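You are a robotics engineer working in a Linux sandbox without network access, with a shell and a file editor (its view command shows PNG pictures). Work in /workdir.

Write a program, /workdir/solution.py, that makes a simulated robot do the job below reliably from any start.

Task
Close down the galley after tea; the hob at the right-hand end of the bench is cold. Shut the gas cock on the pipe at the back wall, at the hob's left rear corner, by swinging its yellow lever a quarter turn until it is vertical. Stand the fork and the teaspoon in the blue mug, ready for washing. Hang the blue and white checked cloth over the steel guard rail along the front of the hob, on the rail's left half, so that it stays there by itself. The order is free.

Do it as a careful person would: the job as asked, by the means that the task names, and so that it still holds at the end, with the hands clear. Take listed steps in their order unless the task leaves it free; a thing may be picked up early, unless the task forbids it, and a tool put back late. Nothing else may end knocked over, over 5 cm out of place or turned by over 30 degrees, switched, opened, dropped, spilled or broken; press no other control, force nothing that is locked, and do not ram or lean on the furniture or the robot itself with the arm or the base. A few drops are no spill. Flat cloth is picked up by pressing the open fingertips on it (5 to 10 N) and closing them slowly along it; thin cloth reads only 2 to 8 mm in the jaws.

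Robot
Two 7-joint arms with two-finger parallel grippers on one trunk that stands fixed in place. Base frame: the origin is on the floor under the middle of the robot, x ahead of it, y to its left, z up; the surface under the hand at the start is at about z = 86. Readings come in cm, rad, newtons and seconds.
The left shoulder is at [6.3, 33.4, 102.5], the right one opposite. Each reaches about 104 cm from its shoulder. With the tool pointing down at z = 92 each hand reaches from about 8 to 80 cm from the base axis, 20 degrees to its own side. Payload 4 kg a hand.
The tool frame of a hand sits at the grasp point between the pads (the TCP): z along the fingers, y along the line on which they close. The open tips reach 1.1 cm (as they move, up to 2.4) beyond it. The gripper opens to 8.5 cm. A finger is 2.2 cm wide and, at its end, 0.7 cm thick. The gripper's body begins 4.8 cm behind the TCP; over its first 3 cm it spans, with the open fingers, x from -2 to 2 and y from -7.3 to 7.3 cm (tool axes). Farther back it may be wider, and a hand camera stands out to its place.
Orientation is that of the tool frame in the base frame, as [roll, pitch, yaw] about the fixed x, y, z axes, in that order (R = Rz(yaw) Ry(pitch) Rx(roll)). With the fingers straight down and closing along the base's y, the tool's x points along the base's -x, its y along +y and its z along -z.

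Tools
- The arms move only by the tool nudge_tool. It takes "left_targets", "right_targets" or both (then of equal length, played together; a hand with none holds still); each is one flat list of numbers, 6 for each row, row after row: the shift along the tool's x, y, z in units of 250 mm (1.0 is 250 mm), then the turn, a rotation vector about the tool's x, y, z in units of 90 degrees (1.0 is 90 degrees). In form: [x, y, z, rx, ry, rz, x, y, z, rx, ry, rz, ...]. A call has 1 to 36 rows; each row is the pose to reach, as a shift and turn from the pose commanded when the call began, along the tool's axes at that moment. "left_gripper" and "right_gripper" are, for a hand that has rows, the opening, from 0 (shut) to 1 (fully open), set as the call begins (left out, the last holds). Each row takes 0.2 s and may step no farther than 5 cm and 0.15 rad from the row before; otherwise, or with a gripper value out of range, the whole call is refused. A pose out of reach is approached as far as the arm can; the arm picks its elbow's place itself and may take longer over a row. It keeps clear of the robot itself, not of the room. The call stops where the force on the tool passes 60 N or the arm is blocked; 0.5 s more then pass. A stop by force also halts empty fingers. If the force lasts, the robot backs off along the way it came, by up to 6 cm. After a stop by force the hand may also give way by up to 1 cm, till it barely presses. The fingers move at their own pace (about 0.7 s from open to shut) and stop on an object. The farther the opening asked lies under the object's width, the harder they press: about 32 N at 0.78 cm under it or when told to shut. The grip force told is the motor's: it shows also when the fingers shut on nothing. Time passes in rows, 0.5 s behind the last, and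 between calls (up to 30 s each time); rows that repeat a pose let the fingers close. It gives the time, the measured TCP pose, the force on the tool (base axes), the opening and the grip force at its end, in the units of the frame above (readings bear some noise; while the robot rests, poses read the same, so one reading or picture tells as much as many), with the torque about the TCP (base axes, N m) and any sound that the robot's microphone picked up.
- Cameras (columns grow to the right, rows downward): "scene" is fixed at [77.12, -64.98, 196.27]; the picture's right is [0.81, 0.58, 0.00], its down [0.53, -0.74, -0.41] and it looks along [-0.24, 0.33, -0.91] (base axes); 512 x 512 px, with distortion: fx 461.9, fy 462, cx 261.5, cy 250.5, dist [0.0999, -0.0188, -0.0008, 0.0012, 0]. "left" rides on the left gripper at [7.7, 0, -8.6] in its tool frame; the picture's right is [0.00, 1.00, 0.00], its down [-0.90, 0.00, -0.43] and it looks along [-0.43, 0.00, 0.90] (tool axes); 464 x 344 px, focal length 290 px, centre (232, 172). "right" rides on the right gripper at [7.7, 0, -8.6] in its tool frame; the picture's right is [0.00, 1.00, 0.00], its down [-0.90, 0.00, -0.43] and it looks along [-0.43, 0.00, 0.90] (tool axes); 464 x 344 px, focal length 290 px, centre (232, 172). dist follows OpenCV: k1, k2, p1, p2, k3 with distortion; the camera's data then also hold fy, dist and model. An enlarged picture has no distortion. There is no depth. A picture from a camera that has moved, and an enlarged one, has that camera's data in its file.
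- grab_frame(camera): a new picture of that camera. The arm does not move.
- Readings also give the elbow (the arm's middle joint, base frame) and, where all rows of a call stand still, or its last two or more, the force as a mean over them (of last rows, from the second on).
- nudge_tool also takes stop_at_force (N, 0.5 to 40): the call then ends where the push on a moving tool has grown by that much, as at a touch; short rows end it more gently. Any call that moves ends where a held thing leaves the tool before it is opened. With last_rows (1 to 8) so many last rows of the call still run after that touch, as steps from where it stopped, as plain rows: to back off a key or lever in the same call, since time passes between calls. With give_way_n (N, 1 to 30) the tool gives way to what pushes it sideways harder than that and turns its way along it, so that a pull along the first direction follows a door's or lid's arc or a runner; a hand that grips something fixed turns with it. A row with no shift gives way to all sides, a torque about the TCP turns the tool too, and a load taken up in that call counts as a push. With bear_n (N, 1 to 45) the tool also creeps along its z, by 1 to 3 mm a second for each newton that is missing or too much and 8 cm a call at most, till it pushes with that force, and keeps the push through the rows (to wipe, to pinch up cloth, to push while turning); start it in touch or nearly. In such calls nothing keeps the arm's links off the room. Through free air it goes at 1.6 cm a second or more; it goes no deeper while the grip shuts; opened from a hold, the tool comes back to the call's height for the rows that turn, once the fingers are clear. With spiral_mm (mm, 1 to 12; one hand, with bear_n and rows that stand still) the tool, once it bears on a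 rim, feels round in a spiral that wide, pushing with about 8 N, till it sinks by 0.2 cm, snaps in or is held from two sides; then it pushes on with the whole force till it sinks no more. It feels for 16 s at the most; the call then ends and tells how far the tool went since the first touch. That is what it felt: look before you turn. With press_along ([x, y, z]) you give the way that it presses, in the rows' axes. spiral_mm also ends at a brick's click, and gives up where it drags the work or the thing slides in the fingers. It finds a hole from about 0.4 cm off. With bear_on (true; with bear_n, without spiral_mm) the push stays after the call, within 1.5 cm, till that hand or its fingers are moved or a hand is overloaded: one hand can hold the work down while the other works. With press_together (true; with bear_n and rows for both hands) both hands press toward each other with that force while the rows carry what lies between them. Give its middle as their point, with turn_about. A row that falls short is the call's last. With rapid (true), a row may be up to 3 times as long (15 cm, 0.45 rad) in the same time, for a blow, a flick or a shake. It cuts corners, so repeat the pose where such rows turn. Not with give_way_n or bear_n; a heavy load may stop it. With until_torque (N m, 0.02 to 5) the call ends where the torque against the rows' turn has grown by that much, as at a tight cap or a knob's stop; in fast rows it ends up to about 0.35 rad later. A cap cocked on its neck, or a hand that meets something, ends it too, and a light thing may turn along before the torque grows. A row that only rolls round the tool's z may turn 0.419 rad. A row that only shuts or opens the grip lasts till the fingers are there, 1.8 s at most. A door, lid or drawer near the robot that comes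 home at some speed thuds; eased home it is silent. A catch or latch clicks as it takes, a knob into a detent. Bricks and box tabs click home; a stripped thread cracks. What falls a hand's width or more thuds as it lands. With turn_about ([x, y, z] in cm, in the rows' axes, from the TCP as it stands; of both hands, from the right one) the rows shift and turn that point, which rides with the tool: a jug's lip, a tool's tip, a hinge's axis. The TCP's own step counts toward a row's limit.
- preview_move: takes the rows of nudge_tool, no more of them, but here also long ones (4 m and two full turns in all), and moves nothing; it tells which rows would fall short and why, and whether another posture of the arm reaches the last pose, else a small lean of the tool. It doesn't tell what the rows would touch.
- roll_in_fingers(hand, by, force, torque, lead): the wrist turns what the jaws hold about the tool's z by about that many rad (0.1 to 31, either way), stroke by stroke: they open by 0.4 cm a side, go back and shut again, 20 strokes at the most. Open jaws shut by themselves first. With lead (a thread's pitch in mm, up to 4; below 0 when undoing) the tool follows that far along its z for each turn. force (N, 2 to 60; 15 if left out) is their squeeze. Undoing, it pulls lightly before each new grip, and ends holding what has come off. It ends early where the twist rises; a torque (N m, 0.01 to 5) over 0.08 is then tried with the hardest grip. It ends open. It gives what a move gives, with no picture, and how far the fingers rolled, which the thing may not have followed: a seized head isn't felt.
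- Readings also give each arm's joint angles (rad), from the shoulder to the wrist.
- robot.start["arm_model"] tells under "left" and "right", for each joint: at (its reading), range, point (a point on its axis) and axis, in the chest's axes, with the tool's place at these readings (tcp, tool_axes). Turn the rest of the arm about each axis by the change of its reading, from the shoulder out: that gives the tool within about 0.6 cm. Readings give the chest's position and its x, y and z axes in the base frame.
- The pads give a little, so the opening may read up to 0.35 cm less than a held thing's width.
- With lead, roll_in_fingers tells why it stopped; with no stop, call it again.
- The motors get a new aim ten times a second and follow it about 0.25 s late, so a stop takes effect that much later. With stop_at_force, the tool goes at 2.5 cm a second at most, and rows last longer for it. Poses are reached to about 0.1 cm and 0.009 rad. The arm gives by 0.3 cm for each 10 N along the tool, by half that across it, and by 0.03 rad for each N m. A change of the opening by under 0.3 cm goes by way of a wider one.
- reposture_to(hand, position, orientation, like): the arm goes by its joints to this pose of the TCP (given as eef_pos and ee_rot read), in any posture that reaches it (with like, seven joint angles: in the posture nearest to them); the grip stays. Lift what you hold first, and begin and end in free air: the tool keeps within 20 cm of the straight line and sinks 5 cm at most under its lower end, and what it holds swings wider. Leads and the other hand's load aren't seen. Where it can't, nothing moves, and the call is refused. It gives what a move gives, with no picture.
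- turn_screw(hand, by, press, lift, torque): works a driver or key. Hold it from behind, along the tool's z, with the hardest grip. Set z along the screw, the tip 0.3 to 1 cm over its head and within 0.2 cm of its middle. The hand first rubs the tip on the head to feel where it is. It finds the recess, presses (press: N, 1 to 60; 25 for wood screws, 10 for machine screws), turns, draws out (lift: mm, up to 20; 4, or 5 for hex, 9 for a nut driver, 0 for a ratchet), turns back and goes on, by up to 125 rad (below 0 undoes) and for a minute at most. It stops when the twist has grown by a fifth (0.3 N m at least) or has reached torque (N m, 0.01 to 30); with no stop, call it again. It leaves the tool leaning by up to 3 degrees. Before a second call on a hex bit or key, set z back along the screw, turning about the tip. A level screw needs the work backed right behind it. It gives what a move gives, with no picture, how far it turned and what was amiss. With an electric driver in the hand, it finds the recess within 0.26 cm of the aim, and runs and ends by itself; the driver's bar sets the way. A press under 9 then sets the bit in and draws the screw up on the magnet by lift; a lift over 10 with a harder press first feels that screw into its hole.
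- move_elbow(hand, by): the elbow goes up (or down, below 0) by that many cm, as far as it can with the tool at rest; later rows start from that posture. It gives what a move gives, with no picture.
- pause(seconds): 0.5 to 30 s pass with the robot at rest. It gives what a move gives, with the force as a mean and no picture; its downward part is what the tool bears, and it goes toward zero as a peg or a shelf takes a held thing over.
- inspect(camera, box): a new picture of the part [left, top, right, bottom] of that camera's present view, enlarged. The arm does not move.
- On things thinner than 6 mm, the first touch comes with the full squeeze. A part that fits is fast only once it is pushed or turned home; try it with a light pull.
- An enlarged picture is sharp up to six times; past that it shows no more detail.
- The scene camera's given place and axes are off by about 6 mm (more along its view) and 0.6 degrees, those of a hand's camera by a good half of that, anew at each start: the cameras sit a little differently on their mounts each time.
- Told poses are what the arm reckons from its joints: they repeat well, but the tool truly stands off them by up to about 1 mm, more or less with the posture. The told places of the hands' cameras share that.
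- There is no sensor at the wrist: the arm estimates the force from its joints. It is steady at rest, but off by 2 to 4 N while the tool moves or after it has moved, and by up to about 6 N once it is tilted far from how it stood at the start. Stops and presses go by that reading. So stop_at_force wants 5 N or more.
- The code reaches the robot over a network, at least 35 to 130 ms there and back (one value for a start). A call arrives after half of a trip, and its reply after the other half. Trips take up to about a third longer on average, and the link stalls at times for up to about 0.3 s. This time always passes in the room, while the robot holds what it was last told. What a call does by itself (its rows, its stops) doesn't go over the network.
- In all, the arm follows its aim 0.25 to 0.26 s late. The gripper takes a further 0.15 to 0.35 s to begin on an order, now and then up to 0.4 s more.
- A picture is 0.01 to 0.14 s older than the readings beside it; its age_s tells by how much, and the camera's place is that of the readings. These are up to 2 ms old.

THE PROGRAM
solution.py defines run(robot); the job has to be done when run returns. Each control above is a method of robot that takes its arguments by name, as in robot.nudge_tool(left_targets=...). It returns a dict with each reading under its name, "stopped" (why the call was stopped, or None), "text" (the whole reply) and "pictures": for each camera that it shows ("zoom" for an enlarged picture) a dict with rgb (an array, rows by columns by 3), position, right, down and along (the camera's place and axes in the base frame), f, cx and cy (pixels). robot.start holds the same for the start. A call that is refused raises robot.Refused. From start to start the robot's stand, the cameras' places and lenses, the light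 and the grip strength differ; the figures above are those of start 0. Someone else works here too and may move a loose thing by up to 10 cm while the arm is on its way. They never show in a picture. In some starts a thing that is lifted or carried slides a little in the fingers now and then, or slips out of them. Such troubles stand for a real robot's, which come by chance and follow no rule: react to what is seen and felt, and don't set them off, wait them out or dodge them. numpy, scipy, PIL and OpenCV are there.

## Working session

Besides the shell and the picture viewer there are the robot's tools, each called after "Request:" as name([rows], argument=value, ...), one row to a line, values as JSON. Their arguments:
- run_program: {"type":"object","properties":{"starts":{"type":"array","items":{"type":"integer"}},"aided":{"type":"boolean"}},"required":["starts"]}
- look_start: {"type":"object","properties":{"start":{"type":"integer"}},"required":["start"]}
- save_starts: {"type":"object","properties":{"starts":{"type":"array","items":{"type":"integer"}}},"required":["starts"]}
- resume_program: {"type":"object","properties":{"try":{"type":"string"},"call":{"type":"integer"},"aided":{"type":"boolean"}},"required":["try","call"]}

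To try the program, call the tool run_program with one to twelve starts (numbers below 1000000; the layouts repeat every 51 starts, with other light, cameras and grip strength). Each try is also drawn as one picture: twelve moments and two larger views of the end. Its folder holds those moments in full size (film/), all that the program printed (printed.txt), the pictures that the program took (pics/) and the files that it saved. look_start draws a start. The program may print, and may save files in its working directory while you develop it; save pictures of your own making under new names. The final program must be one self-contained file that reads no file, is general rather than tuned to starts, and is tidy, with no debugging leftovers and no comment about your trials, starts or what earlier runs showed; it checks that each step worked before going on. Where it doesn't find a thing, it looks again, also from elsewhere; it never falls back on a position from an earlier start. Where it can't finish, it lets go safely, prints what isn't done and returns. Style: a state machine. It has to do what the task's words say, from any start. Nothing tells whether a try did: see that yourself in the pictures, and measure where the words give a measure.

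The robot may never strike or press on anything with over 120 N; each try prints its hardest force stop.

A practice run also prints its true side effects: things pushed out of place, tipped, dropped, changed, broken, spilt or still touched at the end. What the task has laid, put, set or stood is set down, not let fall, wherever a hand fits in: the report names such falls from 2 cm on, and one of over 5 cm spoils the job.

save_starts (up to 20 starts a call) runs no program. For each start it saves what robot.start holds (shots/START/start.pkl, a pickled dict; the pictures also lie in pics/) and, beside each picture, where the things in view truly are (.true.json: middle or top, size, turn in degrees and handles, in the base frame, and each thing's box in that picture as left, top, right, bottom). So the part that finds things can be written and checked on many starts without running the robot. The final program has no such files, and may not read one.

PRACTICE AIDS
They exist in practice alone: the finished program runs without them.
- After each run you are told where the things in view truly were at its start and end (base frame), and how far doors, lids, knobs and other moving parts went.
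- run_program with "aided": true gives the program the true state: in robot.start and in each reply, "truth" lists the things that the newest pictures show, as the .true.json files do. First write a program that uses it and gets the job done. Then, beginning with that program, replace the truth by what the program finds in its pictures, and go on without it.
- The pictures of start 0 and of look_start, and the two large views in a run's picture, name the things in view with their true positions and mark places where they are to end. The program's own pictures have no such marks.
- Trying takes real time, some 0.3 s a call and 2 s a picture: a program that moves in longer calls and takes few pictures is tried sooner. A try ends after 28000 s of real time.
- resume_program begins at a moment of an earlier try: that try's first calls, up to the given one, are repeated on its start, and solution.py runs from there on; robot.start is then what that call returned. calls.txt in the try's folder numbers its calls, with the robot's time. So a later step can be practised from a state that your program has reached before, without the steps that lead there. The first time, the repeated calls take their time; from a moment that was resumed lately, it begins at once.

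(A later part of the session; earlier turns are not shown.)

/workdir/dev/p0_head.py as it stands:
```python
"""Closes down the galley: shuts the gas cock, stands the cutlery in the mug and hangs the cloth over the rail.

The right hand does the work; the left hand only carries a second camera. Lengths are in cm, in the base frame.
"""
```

```bash
cd /workdir; ls dev; cat dev/build.sh
```

```text
build.sh
crop.py
data.py
ed.py
exp1.py
exp2.py
exp3.py
exp4.py
exp5.py
exp6.py
geo.py
hook.py
lg.sh
lib0.py
m.png
m2.png
mont.py
new_cut.py
old_cut.py
p0_head.py
p1_vision.py
p2_arm.py
p3_fetch_backup.py
p3_job.py
r1.py
res.sh
resume_base.py
s1.png
s2.png
sc1.py
sc2.py
sc2a.py
sc2b.py
sc3.py
sc4.py
sc5.py
sc6.py
sc7.py
sc8.py
sc_base.py
sc_res.py
sc_x.py
sheet.py
solution_v1.py
solution_v2.py
t_all.py
t_all2.py
t_all3.py
t_close.py
t_cloth.py
t_cock.py
t_col.py
t_cut.py
t_cut2.py
t_dbg.py
t_far.py
t_fp.py
t_fp2.py
t_held.py
t_hold.py
t_hold2.py
t_hook.py
t_ik.py
t_ink.py
t_ink2.py
t_lean.py
t_lev.py
t_lip.py
t_m3.py
t_mug.py
t_mug2.py
t_mug3.py
t_new.py
t_over.py
t_rail.py
t_rail2.py
t_re.py
t_reach.py
t_seat2.py
t_sheet.py
t_tip.py
t_ut.py
tab.py
v.py
#!/bin/bash
# build.sh [extra files...] : clean program without args
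cd /workdir/dev; cat p0_head.py p1_vision.py p2_arm.py p3_job.py "$@" > ../solution.py; python3 -m py_compile ../solution.py && wc -l ../solution.py; rm -rf ../__pycache__
```

```bash
cd /workdir/dev; ./build.sh; wc /workdir/solution.py; sed -n 1,420p /workdir/solution.py
```

```text
1376 ../solution.py
 1376  7923 68958 /workdir/solution.py
"""Closes down the galley: shuts the gas cock, stands the cutlery in the mug and hangs the cloth over the rail.

The right hand does the work; the left hand only carries a second camera. Lengths are in cm, in the base frame.
"""
import itertools
import math
from contextlib import suppress
from dataclasses import dataclass

import cv2
import numpy as np
from scipy import ndimage, optimize, spatial
from scipy.sparse import csgraph
from scipy.spatial.transform import Rotation

BENCH = 86.0
FRONT_EDGE = -11.5
UP = np.array([0.0, 0.0, 1.0])
CAMERA_PLACE = np.array([7.7, 0.0, -8.6])
CAMERA_AXES = np.array([[0.0, 1.0, 0.0], [-0.902, 0.0, -0.431], [-0.431, 0.0, 0.902]])


def unit(v):
    v = np.asarray(v, float)
    return v / np.linalg.norm(v)


def level(degrees):
    """The horizontal unit vector with that heading."""
    return np.array([math.cos(math.radians(degrees)), math.sin(math.radians(degrees)), 0.0])


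def heading(v):
    return math.degrees(math.atan2(v[1], v[0]))


def at_height(point, height):
    """The point over or under the given one at that height above the bench."""
    return np.array([point[0], point[1], BENCH + height])


def disc(size):
    size = int(round(size)) | 1
    return cv2.getStructuringElement(cv2.MORPH_ELLIPSE, (size, size))


def blur(image, sigma):
    return cv2.GaussianBlur(image, (0, 0), sigma)


class View:
    """One picture of a hand camera, with the camera's geometry."""

    def __init__(self, picture, opening):
        self.rgb = np.asarray(picture["rgb"], np.float32)
        self.log = np.log(blur(self.rgb, 0.6) + 8.0)
        self.shade = self.log.mean(2)
        self.origin = np.asarray(picture["position"], float)
        self.axes = np.array([picture["right"], picture["down"], picture["along"]], float)
        self.focal = float(picture["f"])
        self.centre = np.array([picture["cx"], picture["cy"]], float)
        self.clear = self._beside_fingers(opening)

    def _pixels(self, local):
        return self.centre + self.focal * local[..., :2] / np.maximum(local[..., 2:], 0.1)

    def _beside_fingers(self, opening):
        """Mask of the pixels that the hand's own fingers do not hide."""
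        mask = np.ones(self.rgb.shape[:2], np.uint8)
        gap, tip = opening / 2, 2.8 - 1.3 * (opening / 8.5) ** 2
        finger = ((1.3, gap - 0.3, gap + 1.3, tip), (1.5, gap - 0.2, gap + 2.2, tip - 4.5))
        linkage = ((1.6, gap - 0.1, gap + 3.6, tip - 4.2), (2.2, gap - 0.1, 7.5, -6.0))
        for side in (-1, 1):
            for part in (finger, linkage):
                corners = np.array([[sx * x, side * y, z] for x, y0, y1, z in part for sx in (-1, 1) for y in (y0, y1)])
                pixels = self._pixels((corners - CAMERA_PLACE) @ CAMERA_AXES.T)
                cv2.fillConvexPoly(mask, cv2.convexHull(pixels.round().astype(np.int32)), 0)
        return mask.astype(np.float32)

    def project(self, points):
        return self._pixels((np.asarray(points, float) - self.origin) @ self.axes.T)

    def ray(self, pixel):
        return unit(np.append((np.asarray(pixel, float) - self.centre) / self.focal, 1.0) @ self.axes)

    def sample(self, image, points):
        """The image's values where the points appear, and which of the points are in sight."""
        shape = np.shape(points)[:-1]
        pixels = (self.project(points) - 0.5).astype(np.float32).reshape(-1, shape[-1], 2)
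        values = cv2.remap(image, pixels, None, cv2.INTER_LINEAR, borderMode=cv2.BORDER_REPLICATE)
        seen = cv2.remap(self.clear, pixels, None, cv2.INTER_LINEAR) > 0.99
        return values.reshape(shape + image.shape[2:]), seen.reshape(shape)

    def on_level(self, pixel, z):
        ray = self.ray(pixel)
        return self.origin + ray * (z - self.origin[2]) / min(ray[2], -0.2)


class Plan:
    """A regular grid on a level plane, onto which pictures are rectified. Rows run along x, columns along y."""

    def __init__(self, low, high, z, step):
        self.low, self.z, self.step = np.asarray(low[:2], float), z, step
        x, y = np.meshgrid(np.arange(low[0], high[0], step), np.arange(low[1], high[1], step), indexing="ij")
        self.points = np.dstack([x, y, np.full_like(x, z)])

    @classmethod
    def under(cls, view, z, step, reach=36.0):
        """The part of the plane that the view shows well."""
        height, width = view.rgb.shape[:2]
        corners = np.array([view.on_level((u, v), z) for u in (0, width) for v in (0, height)])
        middle = view.on_level(view.centre, z)
        return cls(np.maximum(corners.min(0), middle - reach), np.minimum(corners.max(0), middle + reach), z, step)

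    def place(self, row, column):
        return np.array([self.low[0] + row * self.step, self.low[1] + column * self.step, self.z])

    def sample(self, image, points):
        cells = ((points[..., :2] - self.low) / self.step).astype(np.float32)
        return cv2.remap(image.astype(np.float32), cells[..., 1], cells[..., 0], cv2.INTER_LINEAR)


def peaks(score, spacing, floor, count):
    """Cells of the highest local maxima of a map."""
    rows, columns = np.nonzero((score >= ndimage.maximum_filter(score, spacing)) & (score > floor))
    order = np.argsort(-score[rows, columns])[:count]
    return list(zip(rows[order], columns[order]))


def run_around(flags, index, gap):
    """First and last index of the run of set flags at the index, bridging short gaps."""
    bridged = ndimage.binary_closing(flags, np.ones(gap + 1)) | flags
    labels, _ = ndimage.label(bridged)
    if not labels[index]:
        return None
    members = np.nonzero(labels == labels[index])[0]
    return members[0], members[-1]


# ---------------------------------------------------------------- cutlery

@dataclass
class Piece:
    """A piece of cutlery that lies on the bench: its handle's end, the heading toward its head, its length."""

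    end: np.ndarray
    degrees: float
    length: float

    @property
    def along(self):
        return level(self.degrees)

    @property
    def middle(self):
        return self.at(self.length / 2)

    @property
    def is_long(self):
        return self.length > 17

    def lengthened(self, length):
        """The piece with its handle drawn out to that length, where the end was not seen."""
        return Piece(self.at(min(self.length - length, 0.0)), self.degrees, max(self.length, length))

    def at(self, s, t=0.0):
        """The points that lie s along the piece from the handle's end and t to its side."""
        return self.end + np.multiply.outer(s, self.along) + np.multiply.outer(t, level(self.degrees + 90))

    def patch(self, first, last, offsets, count=12):
        return self.at(*np.meshgrid(np.linspace(first, last, count), offsets))

    def parts(self):
        """The end, three stretches of handle, the head, its two shoulders and the tip: the patch of each and those beside it."""
        core, wide, length = np.array([-0.2, 0, 0.2]), np.linspace(-1, 1, 5), self.length
        cuts, head, neck = np.linspace(0.3, length - 5, 4), (length - 3.6, length - 1.6), (length - 10, length - 8)
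        return [(self.patch(0, 0.8, core), [self.patch(-1.1, -0.3, core), self.patch(-2.5, -0.3, core)]),
                *((self.patch(*stretch, core), [self.patch(*stretch, core + side) for side in (-1.5, 1.5)]) for stretch in zip(cuts, cuts[1:])),
                (self.patch(*head, wide), [self.patch(length - 4, length, core + side) for side in (-2.4, 2.4)]),
                *((self.patch(*head, core + side), [self.patch(*neck, core + 1.2 * side)]) for side in (-0.9, 0.9)),
                (self.patch(length - 0.9, length, wide / 2), [self.patch(length + 0.3, length + 1.2, wide / 2)])]


class Marks:
    """How strongly each spot of the bench stands out, from 0 to 1, in a shade that ignores blue checks; 0.5 if unknown."""

    WEIGHTS = np.array([2, 2, 2, 2, 2, 1, 1, 2]) / 14

    def __init__(self, view, rail, shadow=0.9):
        self.plan = Plan.under(view, BENCH + 0.8, 0.15)
        unchecked = view.log[..., 2] + np.interp(blueness(view), (0, 0.11, 0.5, 0.85), (0, 0.1, 0.27, 0.3)).astype(np.float32)
        shade, seen = view.sample(unchecked, self.plan.points)
        shade = shade[tuple(ndimage.distance_transform_edt(~seen, return_distances=False, return_indices=True))]
        ground = cv2.medianBlur(np.clip((shade - 2) * 64 + 0.5, 0, 255).astype(np.uint8), 41).astype(np.float32) / 64 + 2
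        edges = cv2.morphologyEx(shade, cv2.MORPH_GRADIENT, disc(3))
        ink = np.maximum(0.8 * edges, np.minimum(np.abs(shade - blur(ground, 2)), cv2.dilate(edges, disc(7))))
        ink = np.clip((cv2.morphologyEx(ink, cv2.MORPH_CLOSE, disc(3)) - 0.08) / 0.35, 0, 1)
        share = (rail.left[2] - self.plan.z) / (view.origin[2] - self.plan.z)
        hob = rail.encloses(self.plan.points, 0.6) | (rail.distances(self.plan.points + share * (view.origin - self.plan.points)) < 0.9)
        pale = ground > np.minimum(ndimage.maximum_filter(ground, 81), np.percentile(ground[seen], 90)) - shadow
        depth, _ = rail.depth_and_left(self.plan.points)
        self.ink = blur(np.where(seen & pale & ~hob & (depth > FRONT_EDGE - 2.5) & (depth < 62), ink, 0.5).astype(np.float32), 1.0)

    def contrasts(self, piece):
        def mean(patch):
            return self.plan.sample(self.ink, patch).mean()

        return np.array([mean(inside) - np.mean([mean(patch) for patch in beside]) for inside, beside in piece.parts()])

    def guesses(self, length, count=4):
        """The poses in which a piece of this length best matches the marks."""
        ink, step, half = cv2.resize(self.ink, None, fx=0.5, fy=0.5, interpolation=cv2.INTER_AREA), 2 * self.plan.step, 45
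        headings, scores = np.arange(0, 360, 5), []
        for degrees in headings:
            kernel = np.zeros((2 * half + 1, 2 * half + 1), np.float32)
            for weight, (inside, beside) in zip(self.WEIGHTS, Piece(-length / 2 * level(degrees), degrees, length).parts()):
                for share, patch in [(1, inside)] + [(-1 / len(beside), patch) for patch in beside]:
                    cells = np.round(patch[..., :2].reshape(-1, 2) / step + half).astype(int)
                    np.add.at(kernel, tuple(cells.T), weight * share / len(cells))
            scores.append(cv2.filter2D(ink, -1, kernel, borderType=cv2.BORDER_REPLICATE))
        middles = self.plan.points[:2 * ink.shape[0]:2, :2 * ink.shape[1]:2]
        best, turn = np.max(scores, 0), headings[np.argmax(scores, 0)]
        return [Piece(middles[cell] - length / 2 * level(turn[cell]), turn[cell], length) for cell in peaks(best, 11, 0.25, count)]

    def fit(self, piece):
        """The piece moved a little, to where it matches the marks best."""
        def varied(change):
            return Piece(piece.at(change[0], change[1]), piece.degrees + math.degrees((change[2] - change[1]) / piece.length),
                         piece.length + change[3] - change[0])

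        def misfit(change):
            return 0.01 * (change[3] - change[0]) ** 2 - self.WEIGHTS @ self.contrasts(varied(change))

        options = {"initial_simplex": np.vstack([np.zeros(4), 0.4 * np.eye(4)]), "xatol": 0.03, "fatol": 0.003}
        return varied(optimize.minimize(misfit, np.zeros(4), method="Nelder-Mead", options=options).x)


def find_cutlery(view, rail, usual):
    """The pieces of cutlery that lie on the bench.

    A fork that lies on its edge shows only one shoulder. A fork without its tines looks like a teaspoon, so the
    longer match is preferred, and a short one counts only with its tip in sight. A piece whose head juts over the
    bench's front edge is known by its handle alone, and is given the usual length.
    """
    def is_complete(piece):
        contrasts, (depth, _) = marks.contrasts(piece), rail.depth_and_left(piece.middle)
        score, shoulders = marks.WEIGHTS @ contrasts, contrasts[5:7]
        flat = score > 0.66 and shoulders.min() > 0.22
        on_edge = score > 0.48 and shoulders.max() > 0.22 and piece.is_long and depth > -3
        in_sight = piece.is_long or view.sample(view.shade, piece.patch(piece.length, piece.length + 1, [0.0]))[1].all()
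        return (flat or on_edge) and in_sight and contrasts[:5].min() > 0.22 and contrasts[-1] > 0.1 and depth < 50

    def juts_out(piece):
        (end, head), _ = rail.depth_and_left(piece.at(np.array([0, piece.length - 2.5])))
        return end > FRONT_EDGE + 2.5 and head < FRONT_EDGE + 1 and marks.contrasts(piece)[:3].min() > 0.55

    marks, found = Marks(view, rail), []
    pieces = [marks.fit(guess) for length in (19, 14) for guess in marks.guesses(length)]
    pieces.sort(key=lambda piece: -marks.WEIGHTS @ marks.contrasts(piece) - 0.12 * piece.is_long)
    for piece in (*filter(is_complete, pieces), *filter(juts_out, (Piece(piece.end, piece.degrees, usual) for piece in pieces))):
        if all(np.linalg.norm(piece.middle - other.middle) > 4.5 for other in found):
            found.append(piece)
    return found


def retrace_handle(view, rail, piece):
    """The piece, set right sideways by a close view of its handle; None if the handle is no longer about there."""
    marks = Marks(view, rail, shadow=2.5)
    options = [Piece(piece.at(0.0, offset), piece.degrees, piece.length) for offset in np.linspace(-1.2, 1.2, 25)]
    scores = [np.sort(marks.contrasts(option)[1:4])[1:].mean() for option in options]
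    return options[np.argmax(scores)] if max(scores) > 0.33 else None


# ---------------------------------------------------------------- cloth

def blueness(view):
    """Blue against red, from the picture's own white."""
    blue = view.log[..., 2] - view.log[..., 0]
    light = view.log.min(2)
    return blue - np.median(blue[light >= np.percentile(light, 65)])


def check_dots(view, points, step):
    """The largest group of the cloth's dark blue squares, as points of the given grid."""
    colours, seen = view.sample(np.dstack([blueness(view), view.log[..., 0]]), points)
    colours = blur(colours, 0.35 / step)
    shifts = [np.round(level(degrees)[:2] * 1.1 / step).astype(int) for degrees in range(0, 360, 45)]
    around = np.array([np.roll(colours, shift, (0, 1)) for shift in shifts])
    (blue, red), (blue_around, red_around) = np.moveaxis(colours, -1, 0), np.moveaxis(around, -1, 0)
    rise = blue - ((blue_around[:4] + blue_around[4:]) / 2).max(0)
    rise *= (blue > 0.1) & (blue > blue_around.max(0)) & (red < np.median(red_around, 0)) & ndimage.binary_erosion(seen, iterations=3)
    dots = np.array([points[cell] for cell in peaks(rise, int(1.6 / step), 0.06, 200)]).reshape(-1, 3)
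    if not len(dots):
        return dots
    _, groups = csgraph.connected_components(spatial.distance_matrix(dots, dots) < 4.7)
    return dots[groups == np.argmax(np.bincount(groups))]


def find_checks(view, height):
    """The cloth's dark squares, taken to lie at that height above the bench."""
    plan = Plan.under(view, BENCH + height, 0.2)
    return check_dots(view, plan.points, plan.step)


def checks_stay(dots, view):
    """Tells whether these dark squares still lie where they did."""
    now = find_checks(view, dots[0][2] - BENCH)
    return len(now) > 0 and np.median(spatial.distance_matrix(dots, now).min(1)) < 0.6


# ---------------------------------------------------------------- guard rail

@dataclass
class Rail:
    """The front guard rail. Places in the galley are given from its left end: a depth, a way to the left, a height."""

    left: np.ndarray
    right: np.ndarray

    @property
    def leftward(self):
        return unit(self.left - self.right)

    @property
    def inward(self):
        return np.cross(self.leftward, UP)

    def at(self, share):
        return self.left + share * (self.right - self.left)

    def place(self, depth, left, height):
        return at_height(self.left + depth * self.inward + left * self.leftward, height)

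    def depth_and_left(self, points):
        return (points - self.left) @ self.inward, (points - self.left) @ self.leftward

    def encloses(self, points, margin=0.0):
        depth, left = self.depth_and_left(points)
        return (depth > margin) & (left < -margin)

    def way_out(self, point):
        """The level direction that leads away from the hob at this point, and the point's gap to the rail along it."""
        depth, left = self.depth_and_left(point)
        return (-self.inward, -depth) if -depth > left else (self.leftward, left)

    def distances(self, points):
        """From each point to the front rail or to the side rail that runs back from its left end."""
        depth, left = self.depth_and_left(points)
        aside = np.minimum(np.hypot(depth, np.maximum(left, 0)), np.hypot(left, np.minimum(depth, 0)))
        return np.hypot(aside, points[..., 2] - self.left[2])


def bar_strength(views, points, step):
    """Evidence, common to all views that see the place, for a thin bar running along the grid's rows."""
    maps, sights = [], []
    for view in views:
        shade, seen = view.sample(view.shade, points)
        edges = np.minimum(np.abs(np.gradient(cv2.blur(shade, (int(1.5 / step), 1)), axis=0)) / step, 1.5)
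        maps.append(np.where(seen, cv2.blur(edges, (1, int(1.3 / step) | 1)), np.inf))
        sights.append(seen)
    enough = np.sum(sights, 0) >= 2
    common = np.where(enough, np.min(maps, 0), 0).astype(np.float32)
    wide, reach = cv2.blur(common, (1, int(1.5 / step) | 1)), int(2.2 / step)
    return common - (np.roll(wide, reach, 0) + np.roll(wide, -reach, 0)) / 2, enough


def find_rail(views):
    """The long level bar that runs across in front of the robot, well above the bench."""
    step = 0.25
    feet = np.array([view.on_level(view.centre, BENCH) for view in views])
    low, high = feet.min(0) - (14, 28, 0), feet.max(0) + (14, 28, 0)
    best = (0, None, None)
    for z in np.arange(BENCH + 5.5, BENCH + 14, 0.75):
        plan = Plan(low, high, z, step)
        strength, _ = bar_strength(views, plan.points, step)
        rows, columns = strength.shape
        for slope in np.arange(-0.2, 0.201, 0.0125):
            shear = np.array([[1, 0, 0], [slope, 1, -slope * columns / 2]])
            sums = cv2.warpAffine(strength, shear, (columns, rows), flags=cv2.INTER_LINEAR | cv2.WARP_INVERSE_MAP).sum(1)
            if sums.max() > best[0]:
                best = (sums.max(), plan.place(np.argmax(sums), columns / 2), unit([slope, 1, 0]))
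    _, point, along = best
    if point is None:
        return None
    s, t = np.arange(-60, 60, step), np.arange(-4, 4.01, step)

    def profile(shift):
        direction = unit(along + [shift[2] / 40, 0, 0])
        middle = point + [shift[0] + shift[1] * lean, 0, shift[1]]
        strip = middle + t[:, None, None] * np.cross(direction, UP) + s[None, :, None] * direction
        strength, enough = bar_strength(views, strip, step)
        return strength[len(t) // 2 - 1:len(t) // 2 + 2].mean(0), enough[len(t) // 2], strip[len(t) // 2]

    sight = np.mean([view.origin for view in views], 0) - point
    lean = sight[0] / sight[2]
    fit = optimize.minimize(lambda shift: -profile(shift)[0].sum(), np.zeros(3), method="Nelder-Mead",
                            options={"initial_simplex": np.vstack([np.zeros(3), np.diag([0.2, 0.6, 0.3])]), "xatol": 0.03, "fatol": 0.1})
    strength, enough, line = profile(fit.x)
    smooth = ndimage.uniform_filter1d(strength, int(20 / step))
    present = ndimage.binary_opening(strength > 0.25 * smooth.max(), np.ones(int(1.5 / step)))
    run = run_around(present, np.argmax(smooth), int(14 / step))
    if smooth.max() < 0.2 or run is None or (run[1] - run[0]) * step < 30:
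        return None
    if not enough[max(run[0] - 8, 0):run[1] + 9].all():
        return None
    return Rail(line[run[1]], line[run[0]])


# ---------------------------------------------------------------- mug

@dataclass
class Mug:
    rim: np.ndarray
    radius: float

    @property
    def foot(self):
        return at_height(self.rim, 0)

    def distances(self, points, lean):
```

```bash
sed -n 420,860p /workdir/solution.py
```

```text
    def distances(self, points, lean):
        """From each point to the mug, or to the handles that jut out of it in the given direction."""
        def to_column(top, radius):
            offsets = points - top
            return np.hypot(np.maximum(np.linalg.norm(offsets[..., :2], axis=-1) - radius, 0), np.maximum(offsets[..., 2], 0))

        return np.minimum(to_column(self.rim, self.radius), to_column(self.rim + 6.5 * lean + 7 * UP, 2.5))


CIRCLE = np.array([level(degrees) for degrees in range(0, 360, 6)])


def mug_colours(view, blue, mug):
    """How well the view shows a blue wall under this rim and a pale inside; None if it does not show them."""
    facing = heading(view.origin - mug.rim)
    wall = np.array([[mug.foot + 0.88 * mug.radius * level(facing + turn) + share * (mug.rim - mug.foot)
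                      for turn in range(-50, 51, 10)] for share in np.linspace(0.15, 0.8, 6)])
    outside, seen = view.sample(blue, wall)
    inside, seen_inside = view.sample(blue, mug.rim + 0.6 * mug.radius * CIRCLE)
    if seen.mean() < 0.5 or seen_inside.mean() < 0.5:
        return None
    return float((outside[seen] > 0.17).mean() * (inside[seen_inside] < 0.17).mean())


def find_mug(views, known=None):
    """The upright blue mug, by its dark rim. Its size takes two views; one does where the size is known."""
    step = 0.25
    ridges = [np.minimum(blur(cv2.morphologyEx(view.shade, cv2.MORPH_BLACKHAT, disc(13)), 1.0), 0.6) for view in views]
    blues = [blueness(view) for view in views]
    heights = [known.rim[2]] if known else np.arange(BENCH + 6, BENCH + 12.1, 0.6)
    radii = [known.radius] if known else np.arange(3.2, 5.3, 0.4)
    needed = 1 if known else 2
    feet = np.array([view.on_level(view.centre, BENCH + 8) for view in views])
    distance = np.hypot(*np.mgrid[-28:29, -28:29]) * step
    guesses = []
    for z in heights:
        plan = Plan(feet.min(0) - 26, feet.max(0) + 26, z, step)
        samples = [view.sample(ridge, plan.points) for view, ridge in zip(views, ridges)]
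        count = np.sum([seen for _, seen in samples], 0)
        mean = (np.sum([value * seen for value, seen in samples], 0) / np.maximum(count, needed)).astype(np.float32)
        for radius in radii:
            ring, sides = np.abs(distance - radius) < 0.25, np.abs(np.abs(distance - radius) - 0.9) < 0.25
            score = cv2.filter2D(mean, -1, (ring / ring.sum() - sides / sides.sum()).astype(np.float32))
            guesses += [(score[cell], Mug(plan.place(*cell), radius)) for cell in peaks(score, 17, 0.03, 40)]

    def rim_strength(mug):
        samples = [view.sample(ridge, mug.rim + mug.radius * CIRCLE) for view, ridge in zip(views, ridges)]
        return [value[seen].mean() for value, seen in samples if seen.mean() > 0.6]

    def merit(mug):
        colours = [c for c in (mug_colours(view, blue, mug) for view, blue in zip(views, blues)) if c is not None]
        return np.mean(colours) if len(colours) >= needed else 0.0

    rated = [(strength * merit(mug), mug) for strength, mug in sorted(guesses, key=lambda guess: -guess[0])[:400]]
    if not rated:
        return None
    first = max(rated, key=lambda guess: guess[0])[1]

    def varied(change):
        change = np.pad(change, (0, 4 - len(change)))
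        return Mug(first.rim + change[:3], first.radius + change[3])

    free = 2 if known else 4
    fit = optimize.minimize(lambda change: -sum(rim_strength(varied(change))), np.zeros(free), method="Nelder-Mead",
                            options={"initial_simplex": np.vstack([np.zeros(free), 0.25 * np.eye(free)]), "xatol": 0.02})
    mug = varied(fit.x)
    strengths = rim_strength(mug)
    return mug if len(strengths) >= needed and np.mean(strengths) > 0.08 and merit(mug) > 0.6 else None


# ---------------------------------------------------------------- gas cock

@dataclass
class Lever:
    hub: np.ndarray
    tip: np.ndarray
    width: float

    @property
    def length(self):
        return float(np.linalg.norm(self.tip - self.hub))

    @property
    def along(self):
        return unit(self.tip - self.hub)

    @property
    def middle(self):
        return (self.hub + self.tip) / 2


def yellow_bars(view):
    """Plain yellow bars in the picture: the pixels of both ends, the width, and the brass seen round each end."""
    yellow = (view.log @ np.array([-1, 2, -1], np.float32)) * view.clear
    yellow[view.log[..., 0] < view.log[..., 1] - 0.25] = 0
    labels, count = ndimage.label(yellow > 0.45)
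    rows, columns = np.indices(yellow.shape)
    bars = []
    for label in 1 + np.nonzero(np.bincount(labels.ravel(), minlength=2)[1:] > 80)[0]:
        blob = (labels == label) & (yellow > 0.5 * np.percentile(yellow[labels == label], 75))
        pixels = np.column_stack([columns[blob], rows[blob]]).astype(np.float32)
        inlying = np.ones(len(pixels), bool)
        for _ in range(4):
            ux, uy, x, y = cv2.fitLine(pixels[inlying], cv2.DIST_L1, 0, 0.01, 0.01).ravel()
            s, t = (pixels - (x, y)) @ (ux, uy), (pixels - (x, y)) @ (-uy, ux)
            sections = np.bincount((s - s.min()).astype(int))
            width = float(np.median(sections))
            inlying = np.abs(t) < 0.6 * width
        filled = np.nonzero(np.bincount((s[inlying] - s.min()).astype(int)) > 0.5 * width)[0]
        if not len(filled) or not 3.2 < (filled[-1] - filled[0]) / max(width, 1) < 8 or inlying.mean() < 0.7:
            continue
        ends = np.array([(x, y) + (s.min() + k) * np.array([ux, uy]) for k in (filled[0] - 0.5, filled[-1] + 1)])
        if not ndimage.binary_erosion(view.clear, iterations=3)[blob].all():
            continue
        beside = np.abs((columns - x) * -uy + (rows - y) * ux) > 0.8 * width
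        brass = [float(np.clip(yellow - 0.15, 0, 0.4)[beside & (np.hypot(columns - u, rows - v) < 2 * width)].sum()) for u, v in ends]
        bars.append((ends + 0.5, width, np.array(brass) / width ** 2))
    return bars


def crossing(views, pixels):
    """The point nearest to the pixels' rays, and how far they pass from it."""
    across = [np.eye(3) - np.outer(ray, ray) for ray in (view.ray(pixel) for view, pixel in zip(views, pixels))]
    point = np.linalg.solve(sum(across), sum(a @ view.origin for a, view in zip(across, views)))
    return point, max(np.linalg.norm(a @ (point - view.origin)) for a, view in zip(across, views))


def find_lever(first, second):
    """The cock's yellow lever, from two views."""
    best, least = None, 1.0
    for ends, width, brass in yellow_bars(first):
        for others, _, other_brass in yellow_bars(second):
            if (ends[1] - ends[0]) @ (others[1] - others[0]) < 0:
                others, other_brass = others[::-1], other_brass[::-1]
            middle, miss = crossing((first, second), (ends.mean(0), others.mean(0)))
            points = [crossing((first, second), pair)[0] for pair in zip(ends, others)]
            hub = int(np.argmax(brass + other_brass))
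            depth = (middle - first.origin) @ first.axes[2]
            lever = Lever(points[hub], points[1 - hub], width * depth / first.focal)
            if miss < least and depth > 5 and 5 < lever.length < 14 and middle[2] > BENCH + 5:
                best, least = lever, miss
    return best


# ---------------------------------------------------------------- changes between two pictures

def fine_change(before, after):
    """What is new and thin in the second of two pictures from one place; soft shadows, exposure and a slight shake drop out."""
    old, new = blur(before.log, 0.6), blur(after.log, 0.6)
    soft = cv2.medianBlur(np.clip((new - old) * 60 + 128.5, 0, 255).astype(np.uint8), 17).astype(np.float32)
    new = new - (soft - 128) / 60
    change = np.maximum(new - cv2.dilate(old, disc(5)), cv2.erode(old, disc(5)) - new).max(2)
    return np.clip(change, 0, 0.3)


def held_handle(before, after, pinch, tool, stub, length):
    """How a held handle lies in the tool's x-z plane: its pivot in degrees and the stub that juts out behind."""
    change = fine_change(before, after)
    reach = np.concatenate([np.arange(0.4 - stub, -1.5, 0.15), np.arange(2.0, 0.65 * length - stub, 0.15)])
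    offsets, pivots = np.arange(-1.8, 1.81, 0.1), np.arange(-40, 41)

    def evidence(degrees, reach):
        along = -math.cos(math.radians(degrees)) * tool[:, 0] + math.sin(math.radians(degrees)) * tool[:, 2]
        values, _ = after.sample(change, pinch + offsets[:, None, None] * tool[:, 2] + reach[None, :, None] * along)
        return values[7:-7] - (values[:-14] + values[14:]) / 2

    scores = np.array([evidence(degrees, reach).mean(1) for degrees in pivots])
    turn, offset = np.unravel_index(np.argmax(scores), scores.shape)
    if scores.max() < 0.06:
        return None
    behind = np.arange(1.2, stub + 3, 0.1)
    rows = evidence(pivots[turn], -behind)[max(offset - 3, 0):offset + 4].max(0)
    last = np.argmax(np.cumsum(rows - 0.4 * scores.max()))
    return float(pivots[turn]), float(behind[last])


def new_handle(before, after, mug):
    """How plainly the second picture shows a new handle that leans on the mug's rim from inside."""
    change = fine_change(before, after)
    best = 0.0
    for outward in CIRCLE:
        for run in (0.9, 1.2, 1.5):
            along = unit(run * mug.radius * outward + mug.rim - mug.foot)
            aside = unit(np.cross(along, mug.rim - after.origin))
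            line = mug.rim + 0.9 * mug.radius * outward + np.arange(-2.5, 3.0, 0.15)[:, None] * along
            values, _ = after.sample(change, line + np.arange(-1.6, 1.61, 0.1)[:, None, None] * aside)
            best = max(best, float((values[9:-9] - (values[:-18] + values[18:]) / 2).mean(1).max()))
    return best


def hanging_length(view, pinch):
    """How far a pinched cloth hangs down."""
    aside = unit(np.cross(UP, pinch - view.origin))
    points = pinch - np.arange(0, 38, 0.2)[:, None, None] * UP + np.arange(-14, 14, 0.2)[None, :, None] * aside
    depths = np.sort(pinch[2] - check_dots(view, points, 0.2)[:, 2])
    return float(min(depths[-1], depths[-3] + 2.0)) if len(depths) >= 5 else None


def cloth_over_rail(views, rail):
    """Where the cloth hangs over the rail, as a share of the rail's length; None if it does not.

    The two views stand a little apart along the rail, so that the checks agree only at their true height.
    """
    dots = np.vstack([find_checks(view, rail.left[2] - 2 - BENCH) for view in views])
    if len(dots) < 8:
        return None
    span = rail.right - rail.left
    share, depths = float(np.median((dots - rail.left) @ span / (span @ span))), (dots - rail.left) @ rail.inward
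    patch = rail.at(share) + np.arange(-1.5, 1.6, 0.2)[:, None, None] * rail.inward + np.arange(-6, 6.1, 0.2)[None, :, None] * unit(span)
    blues = [blueness(view) for view in views]

    def agreement(z):
        patterns = [view.sample(blue, patch + (z - rail.left[2]) * UP)[0] for view, blue in zip(views, blues)]
        return np.corrcoef([(pattern - cv2.blur(pattern, (15, 1))).ravel() for pattern in patterns])[0, 1]

    height = max(np.arange(BENCH, rail.left[2] + 4, 0.5), key=agreement)
    on_top = height > rail.left[2] - 1.5 and agreement(height) > 0.6
    return share if on_top and depths.min() < -0.8 and depths.max() > -1.5 else None


# ---------------------------------------------------------------- arms

class Hindered(Exception):
    """The arm did not get where it was sent."""


class Slipped(Exception):
    """What the hand held has left it."""


def aim(azimuth, lift=0.0, roll=0.0):
    """Tool axes with the fingers raised by lift from straight down toward the azimuth, the camera on the upper side."""
    ahead, angle = level(azimuth), math.radians(lift)
    x, z = ahead * math.cos(angle) + UP * math.sin(angle), ahead * math.sin(angle) - UP * math.cos(angle)
    return np.column_stack([x, np.cross(z, x), z]) @ Rotation.from_euler("x", roll, degrees=True).as_matrix()


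def camera_pose(place, target):
    """The tool pose that puts a hand's camera at the place, looking at the target."""
    along = unit(target - place)
    right = unit(np.cross(along, UP))
    axes = Rotation.from_matrix(np.column_stack([right, np.cross(along, right), along]) @ CAMERA_AXES).as_matrix()
    return place - axes @ CAMERA_PLACE, axes


def turn_between(first, second):
    return Rotation.from_matrix(first.T @ second).as_rotvec()


def gripper_outline(opening):
    """Points along the outer links of both fingers, the gripper's body and the camera, in tool axes."""
    gap = opening / 2
    knees = np.array([(gap, 2.3), (gap + 2.6, -2.75), (5.66 + 0.22 * gap, -7.1), (4.0, -11.0)])
    profile = np.vstack([np.linspace(first, second, 10) for first, second in zip(knees, knees[1:])])
    body = [(y, z) for y in (0.0, 1.5, 3.0) for z in np.arange(-5.2, -11, -0.8)]
    camera = [(x, y, -8.0) for x in (4.0, 6.5, 9.0) for y in (-3.0, 0.0, 3.0)]
    return np.array(camera + [(side * x, other * y, z) for x, points in ((1.0, profile), (1.7, body))
                              for y, z in points for side in (-1, 1) for other in (-1, 1)])


class Kinematics:
    """The arm's model, used to ask for postures with the elbow up and the wrist far from its limits."""

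    def __init__(self, start, side):
        model, chest, origin = start["arm_model"][side], np.array(start["chest axes"]).T, np.array(start["chest position"])
        self.zero, self.limits = np.array(model["at"]), np.array(model["range"])
        self.points = np.array(model["point"]) @ chest.T + origin
        self.axes = np.array([unit(chest @ axis) for axis in model["axis"]])
        self.tcp, self.tool = chest @ model["tcp"] + origin, chest @ np.array(model["tool_axes"]).T

    def forward(self, angles):
        turn, shift, points, axes = np.eye(3), np.zeros(3), [], []
        for point, axis, angle in zip(self.points, self.axes, angles - self.zero):
            points.append(turn @ point + shift)
            axes.append(turn @ axis)
            joint = Rotation.from_rotvec(axis * angle).as_matrix()
            turn, shift = turn @ joint, shift + turn @ (point - joint @ point)
        return turn @ self.tcp + shift, turn @ self.tool, np.array(points), np.array(axes)

    def posture(self, position, rotation, wrist):
        azimuth = math.radians(heading(position - self.points[1])) * self.axes[0][2]
        seed = np.array([azimuth, 0.3, 0.0, 1.3, *wrist])
        angles = seed
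        for round_ in range(80):
            tcp, tool, points, axes = self.forward(angles)
            error = np.concatenate([(position - tcp) / 50, Rotation.from_matrix(rotation @ tool.T).as_rotvec()])
            jacobian = np.vstack([np.cross(axes, tcp - points).T / 50, axes.T])
            inverse = jacobian.T @ np.linalg.inv(jacobian @ jacobian.T + 1e-3 * np.eye(6))
            step = inverse @ error
            if round_ < 65:
                step += (np.eye(7) - inverse @ jacobian) @ ((seed - angles) * [0, 0, 0.3, 0, 0.1, 0, 0])
            angles = np.clip(angles + step * min(1, 0.3 / (np.abs(step).max() + 1e-9)), *(self.limits + [0.03, -0.03]).T)
        return angles


class Arm:
    """Moves one hand by poses in the base frame, and watches over what it holds."""

    def __init__(self, robot, side, wrist):
        self.robot, self.side, self.wrist = robot, side, wrist
        self.kinematics = Kinematics(robot.start, side)
        self.holding = False
        self._read(robot.start)
        self.position, self.rotation = self.measured

    def reaches(self, position, rotation):
        """Tells whether the arm reaches the pose with a little to spare."""
        position = position + unit(position - self.kinematics.points[1])
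        tcp, tool, *_ = self.kinematics.forward(self.kinematics.posture(position, rotation, self.wrist))
        return np.linalg.norm(tcp - position) < 0.2 and np.linalg.norm(turn_between(tool, rotation)) < 0.01

    def _read(self, reply):
        self.measured = np.array(reply[self.side + "_eef_pos"]), Rotation.from_euler("xyz", reply[self.side + "_ee_rot"]).as_matrix()
        self.opening = reply[self.side + "_opening"]

    def _finish(self, reply, pose, may_touch=False, creeps=False):
        """Takes in a move's reply; tells whether the move ended at a touch."""
        self._read(reply)
        stop = reply["stopped"] or ""
        short = np.linalg.norm(self.measured[0] - pose[0]) > 1.2 or np.linalg.norm(turn_between(self.measured[1], pose[1])) > 0.1
        self.position, self.rotation = self.measured if stop or short or creeps else pose
        if self.holding and (self.opening < 0.1 or "left the tool" in stop):
            self.holding = False
            raise Slipped("the thing slipped out of the fingers")
        if may_touch and "as much as was asked" in stop:
            return True
        if stop or (short and not creeps):
            raise Hindered(stop or "the pose is out of reach")
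        return False

    def _send(self, rows, grip=None, **options):
        numbers = [np.concatenate([self.rotation.T @ (position - self.position) / 25, turn_between(self.rotation, rotation) / (math.pi / 2)])
                   for position, rotation in rows]
        options[self.side + "_targets"] = np.ravel(numbers).tolist()
        if grip is not None:
            options[self.side + "_gripper"] = float(grip)
        return self._finish(self.robot.nudge_tool(**options), rows[-1], "stop_at_force" in options, "bear_n" in options)

    def follow(self, poses, step=4.0, turn=0.12, grip=None, touch=None, **options):
        """Goes through the poses in rows of at most step cm and turn rad; tells whether a push of touch N ended it."""
        rows, last = [], (self.position, self.rotation)
        for position, rotation in poses:
            shift, spin = position - last[0], turn_between(last[1], rotation)
            count = max(1, math.ceil(np.linalg.norm(shift) / step), math.ceil(np.linalg.norm(spin) / turn))
            rows += [(last[0] + shift * k / count, last[1] @ Rotation.from_rotvec(spin * k / count).as_matrix()) for k in range(1, count + 1)]
            last = (position, rotation)
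        batch = min(36, int(2.8 / turn))
        if touch:
            options["stop_at_force"] = touch
        return any(self._send(rows[first:first + batch], grip, **options) for first in range(0, len(rows), batch))

    def move(self, position, rotation=None, **options):
        return self.follow([(position, self.rotation if rotation is None else rotation)], **options)

    def shift(self, offset, **options):
        return self.move(self.position + offset, **options)

    def grip(self, opening, **options):
        self._send([(self.position, self.rotation)] * 4, opening, **options)

    def release(self, opening):
        self.holding = False
        self.grip(opening)

    def travel(self, position, rotation):
        """Goes to a pose through free air; a large turn is made by the joints, so that the elbow stays up."""
        if np.linalg.norm(turn_between(self.rotation, rotation)) > 0.65:
            try:
                reply = self.robot.reposture_to(hand=self.side, position=position.tolist(),
                                                orientation=Rotation.from_matrix(rotation).as_euler("xyz").tolist(),
                                                like=self.kinematics.posture(position, rotation, self.wrist).tolist())
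            except self.robot.Refused:
                pass
            else:
                self._finish(reply, (position, rotation))
                return
        self.move(position, rotation)

    def look(self):
        return View(self.robot.grab_frame(camera=self.side)["pictures"][self.side], self.opening)


# ---------------------------------------------------------------- the job

COCK = "shutting the gas cock"
FORK = "standing the fork in the mug"
SPOON = "standing the teaspoon in the mug"
CLOTH = "hanging the cloth over the rail"
LENGTHS = {FORK: (17.0, 19.0, 23.0), SPOON: (12.0, 13.5, 16.0)}
LEANS = (35, 20, 5)
STUB = 6.0
DROOP = -6.0
TRIES = 12
FINGER = 2.4
FULL_OPENING = 8.5


class Job:
    """A state machine: each state is a method that does one step, checks it and returns the next state."""

    def __init__(self, robot):
        self.right, self.left = Arm(robot, "right", (0.0, 1.4, 0.0)), Arm(robot, "left", (1.3, -1.0, -1.0))
        self.troubles = (Slipped, Hindered, robot.Refused)
        self.tries = dict.fromkeys((COCK, FORK, SPOON, CLOTH), 0)
        self.done, self.last_seen, self.chore = set(), {}, None
        self.rail = self.mug = self.backdrop = None
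        self.lever = self.pivot = self.outward = None
        self.swing = UP
        self.piece = self.roll = self.stub = self.droop = None
        self.lean = LEANS[0]
        self.slides, self.cloth_gap = 0, 0.35
        self.pinch = self.edge = self.hang = None
        self.way_back = []

    def work(self):
        state = self.survey
        while state:
            try:
                state = state()
            except self.troubles as trouble:
                print(f"Trouble while {self.chore or 'looking round'}: {trouble}")
                state = self.recover

    # ------------------------------------------------------------ shared steps

    def facing(self, azimuth, lift):
        """Tool axes as by aim, with the azimuth counted from the way into the hob."""
        return aim(heading(self.rail.inward) + azimuth, lift)

    def has_room(self, position, rotation, opening, gap):
        """Tells whether the hand can come to this pose along its fingers, and keep that gap to the rail and the mug."""
        outline = position + gripper_outline(opening * FULL_OPENING) @ rotation.T
        swept = outline - np.arange(12)[:, None, None] * rotation[:, 2]
        least = self.rail.distances(swept).min() - 1.05
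        if self.mug:
            least = min(least, self.mug.distances(swept, level(heading(self.rail.inward) + self.lean)).min() - 0.3)
        return least > gap and all(self.right.reaches(position - back * rotation[:, 2], rotation) for back in (0, 17))

    def bench_views(self):
        """Looks down at the bench from one place after another, first near where the wanted thing was last seen."""
        change = 3 * (self.tries[self.chore] - 1) % 9
```

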